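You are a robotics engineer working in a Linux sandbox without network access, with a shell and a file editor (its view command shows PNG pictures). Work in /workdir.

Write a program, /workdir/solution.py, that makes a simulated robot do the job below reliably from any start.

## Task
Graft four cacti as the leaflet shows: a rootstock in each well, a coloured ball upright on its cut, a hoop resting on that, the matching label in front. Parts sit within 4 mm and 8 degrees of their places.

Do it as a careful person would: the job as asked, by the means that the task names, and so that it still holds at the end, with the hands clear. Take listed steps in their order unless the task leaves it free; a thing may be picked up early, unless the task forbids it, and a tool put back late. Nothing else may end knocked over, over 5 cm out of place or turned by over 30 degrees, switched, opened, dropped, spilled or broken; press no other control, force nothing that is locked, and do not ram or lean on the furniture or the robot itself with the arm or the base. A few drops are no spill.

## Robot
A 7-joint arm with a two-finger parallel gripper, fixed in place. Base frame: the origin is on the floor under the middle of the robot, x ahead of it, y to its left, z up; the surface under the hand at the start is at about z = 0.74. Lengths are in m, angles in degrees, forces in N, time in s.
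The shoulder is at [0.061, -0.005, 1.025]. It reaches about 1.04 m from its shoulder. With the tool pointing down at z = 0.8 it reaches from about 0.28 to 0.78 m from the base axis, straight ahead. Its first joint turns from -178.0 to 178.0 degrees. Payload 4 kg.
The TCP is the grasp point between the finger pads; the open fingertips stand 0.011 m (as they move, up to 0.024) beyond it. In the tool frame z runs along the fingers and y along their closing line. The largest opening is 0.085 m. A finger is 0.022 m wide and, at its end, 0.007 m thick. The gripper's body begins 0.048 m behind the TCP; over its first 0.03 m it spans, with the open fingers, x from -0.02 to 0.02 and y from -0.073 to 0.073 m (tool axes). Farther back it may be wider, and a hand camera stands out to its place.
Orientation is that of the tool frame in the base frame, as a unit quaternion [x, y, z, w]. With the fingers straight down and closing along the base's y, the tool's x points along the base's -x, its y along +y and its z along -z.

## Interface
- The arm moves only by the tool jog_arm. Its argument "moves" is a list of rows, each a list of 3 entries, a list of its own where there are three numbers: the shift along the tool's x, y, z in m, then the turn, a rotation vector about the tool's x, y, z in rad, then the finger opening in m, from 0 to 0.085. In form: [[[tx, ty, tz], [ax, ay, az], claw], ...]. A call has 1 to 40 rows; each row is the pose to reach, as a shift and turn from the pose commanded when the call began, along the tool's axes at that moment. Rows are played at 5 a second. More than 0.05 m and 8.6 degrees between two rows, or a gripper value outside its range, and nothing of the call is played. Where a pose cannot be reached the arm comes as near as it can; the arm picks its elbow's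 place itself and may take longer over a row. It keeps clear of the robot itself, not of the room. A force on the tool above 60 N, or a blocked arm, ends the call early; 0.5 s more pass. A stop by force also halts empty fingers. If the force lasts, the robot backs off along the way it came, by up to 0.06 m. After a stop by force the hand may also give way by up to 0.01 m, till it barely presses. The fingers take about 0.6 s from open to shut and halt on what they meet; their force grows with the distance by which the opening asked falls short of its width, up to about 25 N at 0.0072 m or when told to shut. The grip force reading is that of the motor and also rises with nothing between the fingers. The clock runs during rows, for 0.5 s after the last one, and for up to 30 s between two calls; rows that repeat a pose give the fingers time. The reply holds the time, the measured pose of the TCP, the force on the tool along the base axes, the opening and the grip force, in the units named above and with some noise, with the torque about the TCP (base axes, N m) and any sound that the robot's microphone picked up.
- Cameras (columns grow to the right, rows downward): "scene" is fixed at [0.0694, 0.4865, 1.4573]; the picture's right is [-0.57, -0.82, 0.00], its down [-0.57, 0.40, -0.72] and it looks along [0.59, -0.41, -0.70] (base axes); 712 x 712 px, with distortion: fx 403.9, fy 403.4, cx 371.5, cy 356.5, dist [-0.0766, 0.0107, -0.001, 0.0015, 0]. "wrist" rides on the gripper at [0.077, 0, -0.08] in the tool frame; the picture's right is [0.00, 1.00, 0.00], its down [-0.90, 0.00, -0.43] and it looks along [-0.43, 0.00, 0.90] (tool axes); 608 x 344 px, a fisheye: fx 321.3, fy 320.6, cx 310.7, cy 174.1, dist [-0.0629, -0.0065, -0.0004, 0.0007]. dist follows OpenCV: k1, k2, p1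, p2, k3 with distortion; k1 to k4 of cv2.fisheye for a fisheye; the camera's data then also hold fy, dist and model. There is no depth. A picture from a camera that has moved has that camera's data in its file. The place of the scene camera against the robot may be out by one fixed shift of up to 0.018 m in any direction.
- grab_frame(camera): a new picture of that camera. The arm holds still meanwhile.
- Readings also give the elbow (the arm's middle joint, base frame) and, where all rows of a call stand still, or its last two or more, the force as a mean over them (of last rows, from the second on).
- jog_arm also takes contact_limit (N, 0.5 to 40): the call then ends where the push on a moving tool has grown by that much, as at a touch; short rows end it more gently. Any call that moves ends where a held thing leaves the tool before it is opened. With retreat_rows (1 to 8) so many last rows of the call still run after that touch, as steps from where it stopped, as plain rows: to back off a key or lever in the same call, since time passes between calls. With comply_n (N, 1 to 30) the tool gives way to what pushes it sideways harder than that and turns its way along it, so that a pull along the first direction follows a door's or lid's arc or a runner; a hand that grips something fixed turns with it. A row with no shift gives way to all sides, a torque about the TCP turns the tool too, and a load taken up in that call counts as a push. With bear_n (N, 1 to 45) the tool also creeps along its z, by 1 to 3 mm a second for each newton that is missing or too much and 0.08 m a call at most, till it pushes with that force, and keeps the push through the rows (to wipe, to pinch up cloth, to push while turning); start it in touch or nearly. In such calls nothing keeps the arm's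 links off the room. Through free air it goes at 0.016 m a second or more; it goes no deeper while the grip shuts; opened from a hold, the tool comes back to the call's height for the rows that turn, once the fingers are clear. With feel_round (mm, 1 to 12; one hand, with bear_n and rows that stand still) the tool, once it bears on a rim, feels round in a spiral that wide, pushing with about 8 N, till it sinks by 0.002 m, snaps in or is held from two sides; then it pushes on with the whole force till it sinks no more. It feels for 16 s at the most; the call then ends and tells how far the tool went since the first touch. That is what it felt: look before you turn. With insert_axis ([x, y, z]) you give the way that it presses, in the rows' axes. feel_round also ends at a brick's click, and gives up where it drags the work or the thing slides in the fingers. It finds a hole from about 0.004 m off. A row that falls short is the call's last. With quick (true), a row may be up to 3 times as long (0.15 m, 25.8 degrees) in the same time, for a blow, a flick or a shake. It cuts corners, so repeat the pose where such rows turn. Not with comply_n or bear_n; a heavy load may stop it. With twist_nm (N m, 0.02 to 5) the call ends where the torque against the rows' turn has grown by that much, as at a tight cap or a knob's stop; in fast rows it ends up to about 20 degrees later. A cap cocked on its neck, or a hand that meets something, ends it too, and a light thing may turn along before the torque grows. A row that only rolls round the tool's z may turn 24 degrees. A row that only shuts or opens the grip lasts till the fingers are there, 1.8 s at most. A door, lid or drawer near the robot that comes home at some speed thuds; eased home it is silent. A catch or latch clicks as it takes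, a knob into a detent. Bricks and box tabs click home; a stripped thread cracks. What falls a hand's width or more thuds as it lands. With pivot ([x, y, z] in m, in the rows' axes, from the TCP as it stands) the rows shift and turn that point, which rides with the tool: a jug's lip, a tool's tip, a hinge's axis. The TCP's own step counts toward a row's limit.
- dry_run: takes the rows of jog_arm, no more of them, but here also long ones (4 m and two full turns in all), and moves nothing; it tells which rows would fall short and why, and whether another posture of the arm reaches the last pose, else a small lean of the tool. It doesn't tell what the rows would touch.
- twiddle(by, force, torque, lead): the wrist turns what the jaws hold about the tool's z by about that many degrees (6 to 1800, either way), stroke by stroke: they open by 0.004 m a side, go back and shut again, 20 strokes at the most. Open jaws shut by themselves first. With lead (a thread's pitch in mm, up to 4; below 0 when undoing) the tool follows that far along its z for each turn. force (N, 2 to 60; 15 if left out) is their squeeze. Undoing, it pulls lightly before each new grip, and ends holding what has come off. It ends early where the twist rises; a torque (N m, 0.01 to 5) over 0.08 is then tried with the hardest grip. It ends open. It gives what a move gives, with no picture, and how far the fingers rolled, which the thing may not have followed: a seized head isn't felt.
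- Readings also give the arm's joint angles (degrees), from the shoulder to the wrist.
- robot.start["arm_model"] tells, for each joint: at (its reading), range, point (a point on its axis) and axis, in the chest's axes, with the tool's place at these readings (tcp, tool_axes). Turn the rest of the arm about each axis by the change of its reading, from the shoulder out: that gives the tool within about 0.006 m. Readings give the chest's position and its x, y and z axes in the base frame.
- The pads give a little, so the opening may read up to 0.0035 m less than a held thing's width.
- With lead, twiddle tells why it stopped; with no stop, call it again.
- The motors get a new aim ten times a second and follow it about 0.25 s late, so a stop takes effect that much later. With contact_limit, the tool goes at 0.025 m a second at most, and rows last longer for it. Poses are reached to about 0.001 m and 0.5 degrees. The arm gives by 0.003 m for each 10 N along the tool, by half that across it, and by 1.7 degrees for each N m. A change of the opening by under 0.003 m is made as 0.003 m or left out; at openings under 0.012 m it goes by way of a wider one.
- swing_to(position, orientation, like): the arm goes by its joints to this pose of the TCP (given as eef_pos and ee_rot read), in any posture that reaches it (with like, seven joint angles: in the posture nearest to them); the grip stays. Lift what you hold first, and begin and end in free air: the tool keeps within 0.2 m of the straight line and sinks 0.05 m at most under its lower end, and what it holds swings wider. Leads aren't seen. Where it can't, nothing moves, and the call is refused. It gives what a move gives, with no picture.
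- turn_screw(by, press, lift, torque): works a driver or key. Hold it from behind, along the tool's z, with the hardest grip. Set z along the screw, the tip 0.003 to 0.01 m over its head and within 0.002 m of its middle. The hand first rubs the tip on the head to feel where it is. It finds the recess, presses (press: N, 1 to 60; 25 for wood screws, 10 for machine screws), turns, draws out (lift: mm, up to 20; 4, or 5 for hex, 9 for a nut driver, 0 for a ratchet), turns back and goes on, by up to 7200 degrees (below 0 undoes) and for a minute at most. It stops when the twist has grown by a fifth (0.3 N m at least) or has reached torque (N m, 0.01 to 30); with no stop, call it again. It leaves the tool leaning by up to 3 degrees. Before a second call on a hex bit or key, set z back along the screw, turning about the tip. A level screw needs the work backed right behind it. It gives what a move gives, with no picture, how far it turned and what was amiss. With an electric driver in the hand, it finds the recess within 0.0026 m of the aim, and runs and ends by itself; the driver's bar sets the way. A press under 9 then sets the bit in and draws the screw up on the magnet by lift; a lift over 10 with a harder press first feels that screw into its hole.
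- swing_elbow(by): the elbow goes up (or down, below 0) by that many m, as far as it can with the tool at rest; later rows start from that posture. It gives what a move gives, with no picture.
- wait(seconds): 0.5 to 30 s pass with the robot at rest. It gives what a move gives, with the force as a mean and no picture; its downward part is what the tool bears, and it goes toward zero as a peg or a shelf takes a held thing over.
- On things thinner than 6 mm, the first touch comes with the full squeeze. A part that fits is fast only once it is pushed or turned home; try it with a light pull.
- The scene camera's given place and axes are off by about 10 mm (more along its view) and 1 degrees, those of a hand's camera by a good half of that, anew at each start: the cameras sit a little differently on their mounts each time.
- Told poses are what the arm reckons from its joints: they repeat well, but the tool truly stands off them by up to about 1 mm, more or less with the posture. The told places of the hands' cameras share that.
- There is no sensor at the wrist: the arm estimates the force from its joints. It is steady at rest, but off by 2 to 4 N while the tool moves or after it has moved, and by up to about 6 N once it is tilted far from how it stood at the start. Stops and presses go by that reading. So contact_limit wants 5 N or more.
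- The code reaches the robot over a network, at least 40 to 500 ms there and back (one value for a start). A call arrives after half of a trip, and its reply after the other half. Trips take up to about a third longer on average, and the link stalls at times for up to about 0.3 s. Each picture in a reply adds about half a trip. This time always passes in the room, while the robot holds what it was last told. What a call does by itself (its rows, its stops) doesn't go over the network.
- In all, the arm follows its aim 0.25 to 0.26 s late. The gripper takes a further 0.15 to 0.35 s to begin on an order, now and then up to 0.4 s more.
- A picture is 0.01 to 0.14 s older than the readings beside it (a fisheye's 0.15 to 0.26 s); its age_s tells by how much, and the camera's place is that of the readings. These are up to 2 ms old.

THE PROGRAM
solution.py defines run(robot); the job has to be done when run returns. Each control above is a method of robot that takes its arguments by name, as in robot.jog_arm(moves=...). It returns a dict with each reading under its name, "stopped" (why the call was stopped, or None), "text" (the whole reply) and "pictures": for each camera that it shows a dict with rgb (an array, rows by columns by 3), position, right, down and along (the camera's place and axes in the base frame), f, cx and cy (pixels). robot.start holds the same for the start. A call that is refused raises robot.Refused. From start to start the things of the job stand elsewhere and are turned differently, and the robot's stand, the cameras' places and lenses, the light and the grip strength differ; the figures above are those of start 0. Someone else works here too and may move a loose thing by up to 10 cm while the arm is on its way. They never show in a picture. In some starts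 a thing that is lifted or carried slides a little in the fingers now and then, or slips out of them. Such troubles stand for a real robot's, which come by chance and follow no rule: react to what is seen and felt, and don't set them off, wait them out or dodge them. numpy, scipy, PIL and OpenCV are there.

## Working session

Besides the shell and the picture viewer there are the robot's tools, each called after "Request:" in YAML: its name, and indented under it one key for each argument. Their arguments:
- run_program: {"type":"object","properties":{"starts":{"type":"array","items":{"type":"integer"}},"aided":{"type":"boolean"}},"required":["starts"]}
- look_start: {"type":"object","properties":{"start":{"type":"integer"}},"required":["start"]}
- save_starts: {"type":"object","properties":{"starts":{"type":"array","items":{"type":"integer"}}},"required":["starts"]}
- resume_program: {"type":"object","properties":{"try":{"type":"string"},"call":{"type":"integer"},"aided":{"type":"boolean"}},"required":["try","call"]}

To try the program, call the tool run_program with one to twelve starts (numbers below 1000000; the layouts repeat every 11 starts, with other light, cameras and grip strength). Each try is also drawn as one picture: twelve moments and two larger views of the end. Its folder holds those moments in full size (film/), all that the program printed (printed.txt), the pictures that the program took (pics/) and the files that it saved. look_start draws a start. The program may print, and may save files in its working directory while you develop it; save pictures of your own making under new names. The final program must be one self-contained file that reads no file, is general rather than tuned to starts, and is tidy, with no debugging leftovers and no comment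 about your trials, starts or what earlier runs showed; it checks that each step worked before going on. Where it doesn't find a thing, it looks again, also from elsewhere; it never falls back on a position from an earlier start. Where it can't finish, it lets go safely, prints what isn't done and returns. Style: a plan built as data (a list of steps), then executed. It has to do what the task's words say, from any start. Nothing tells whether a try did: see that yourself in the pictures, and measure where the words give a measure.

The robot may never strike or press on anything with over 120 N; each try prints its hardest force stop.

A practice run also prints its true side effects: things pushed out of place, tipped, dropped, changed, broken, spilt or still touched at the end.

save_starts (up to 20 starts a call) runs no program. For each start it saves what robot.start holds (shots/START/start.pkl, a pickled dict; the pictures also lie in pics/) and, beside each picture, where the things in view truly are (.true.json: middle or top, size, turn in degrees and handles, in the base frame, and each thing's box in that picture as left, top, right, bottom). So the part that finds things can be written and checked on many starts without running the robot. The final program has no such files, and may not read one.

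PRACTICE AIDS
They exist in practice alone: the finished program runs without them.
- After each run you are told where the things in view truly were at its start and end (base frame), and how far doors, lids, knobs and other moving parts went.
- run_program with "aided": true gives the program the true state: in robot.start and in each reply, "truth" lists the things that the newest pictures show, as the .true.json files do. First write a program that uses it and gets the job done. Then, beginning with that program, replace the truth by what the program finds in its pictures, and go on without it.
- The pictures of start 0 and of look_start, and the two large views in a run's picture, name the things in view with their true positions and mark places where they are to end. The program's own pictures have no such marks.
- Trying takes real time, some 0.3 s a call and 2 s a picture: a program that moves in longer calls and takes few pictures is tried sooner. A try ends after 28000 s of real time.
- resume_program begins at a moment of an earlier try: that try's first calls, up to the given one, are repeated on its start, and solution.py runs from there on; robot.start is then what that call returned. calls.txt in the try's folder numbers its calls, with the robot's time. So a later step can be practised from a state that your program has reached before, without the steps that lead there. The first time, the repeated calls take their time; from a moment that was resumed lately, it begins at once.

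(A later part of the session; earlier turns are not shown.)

View /tmp/ends048.png

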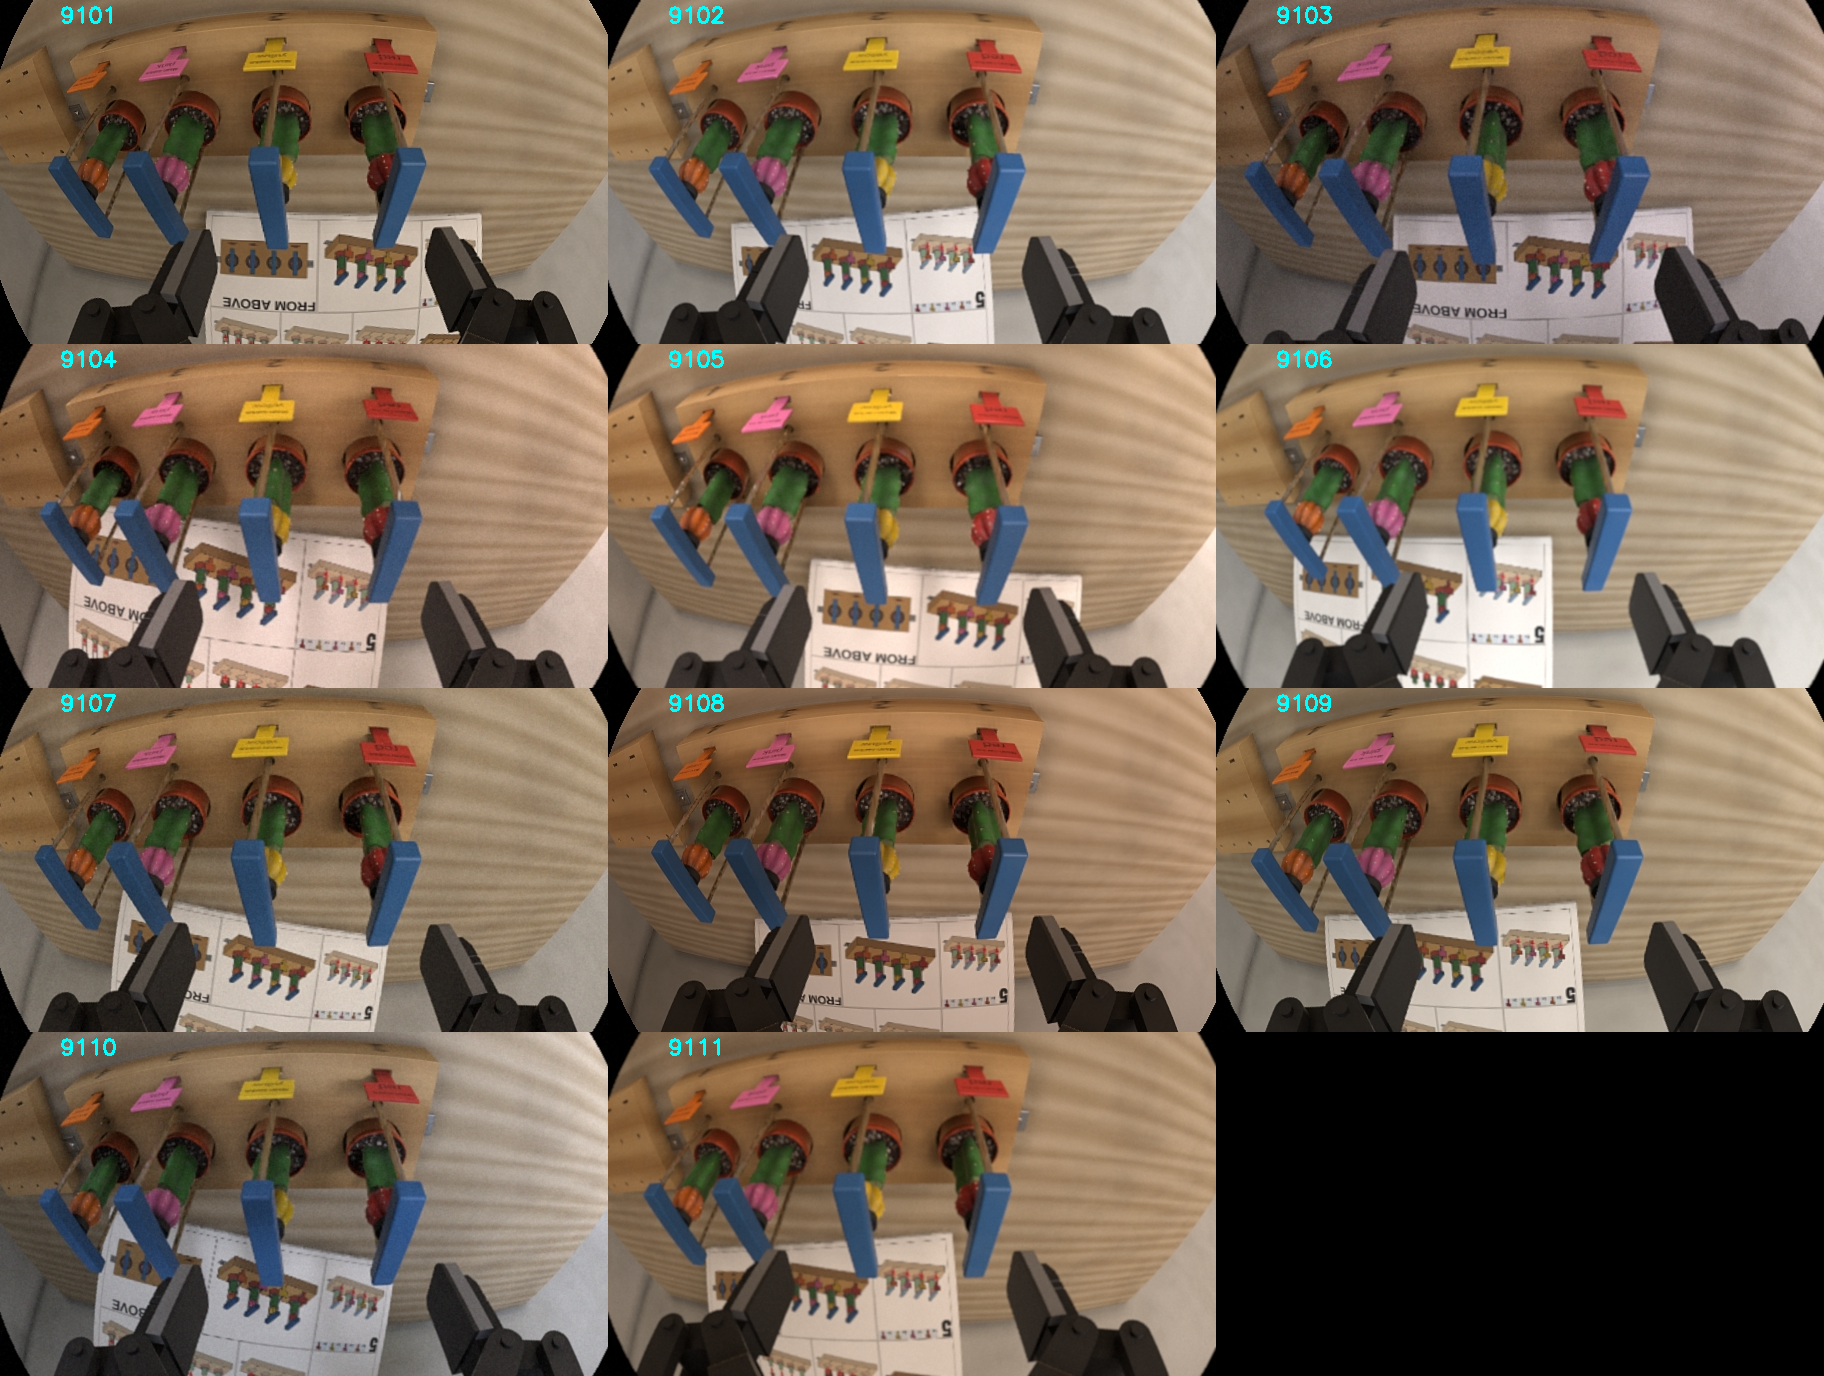

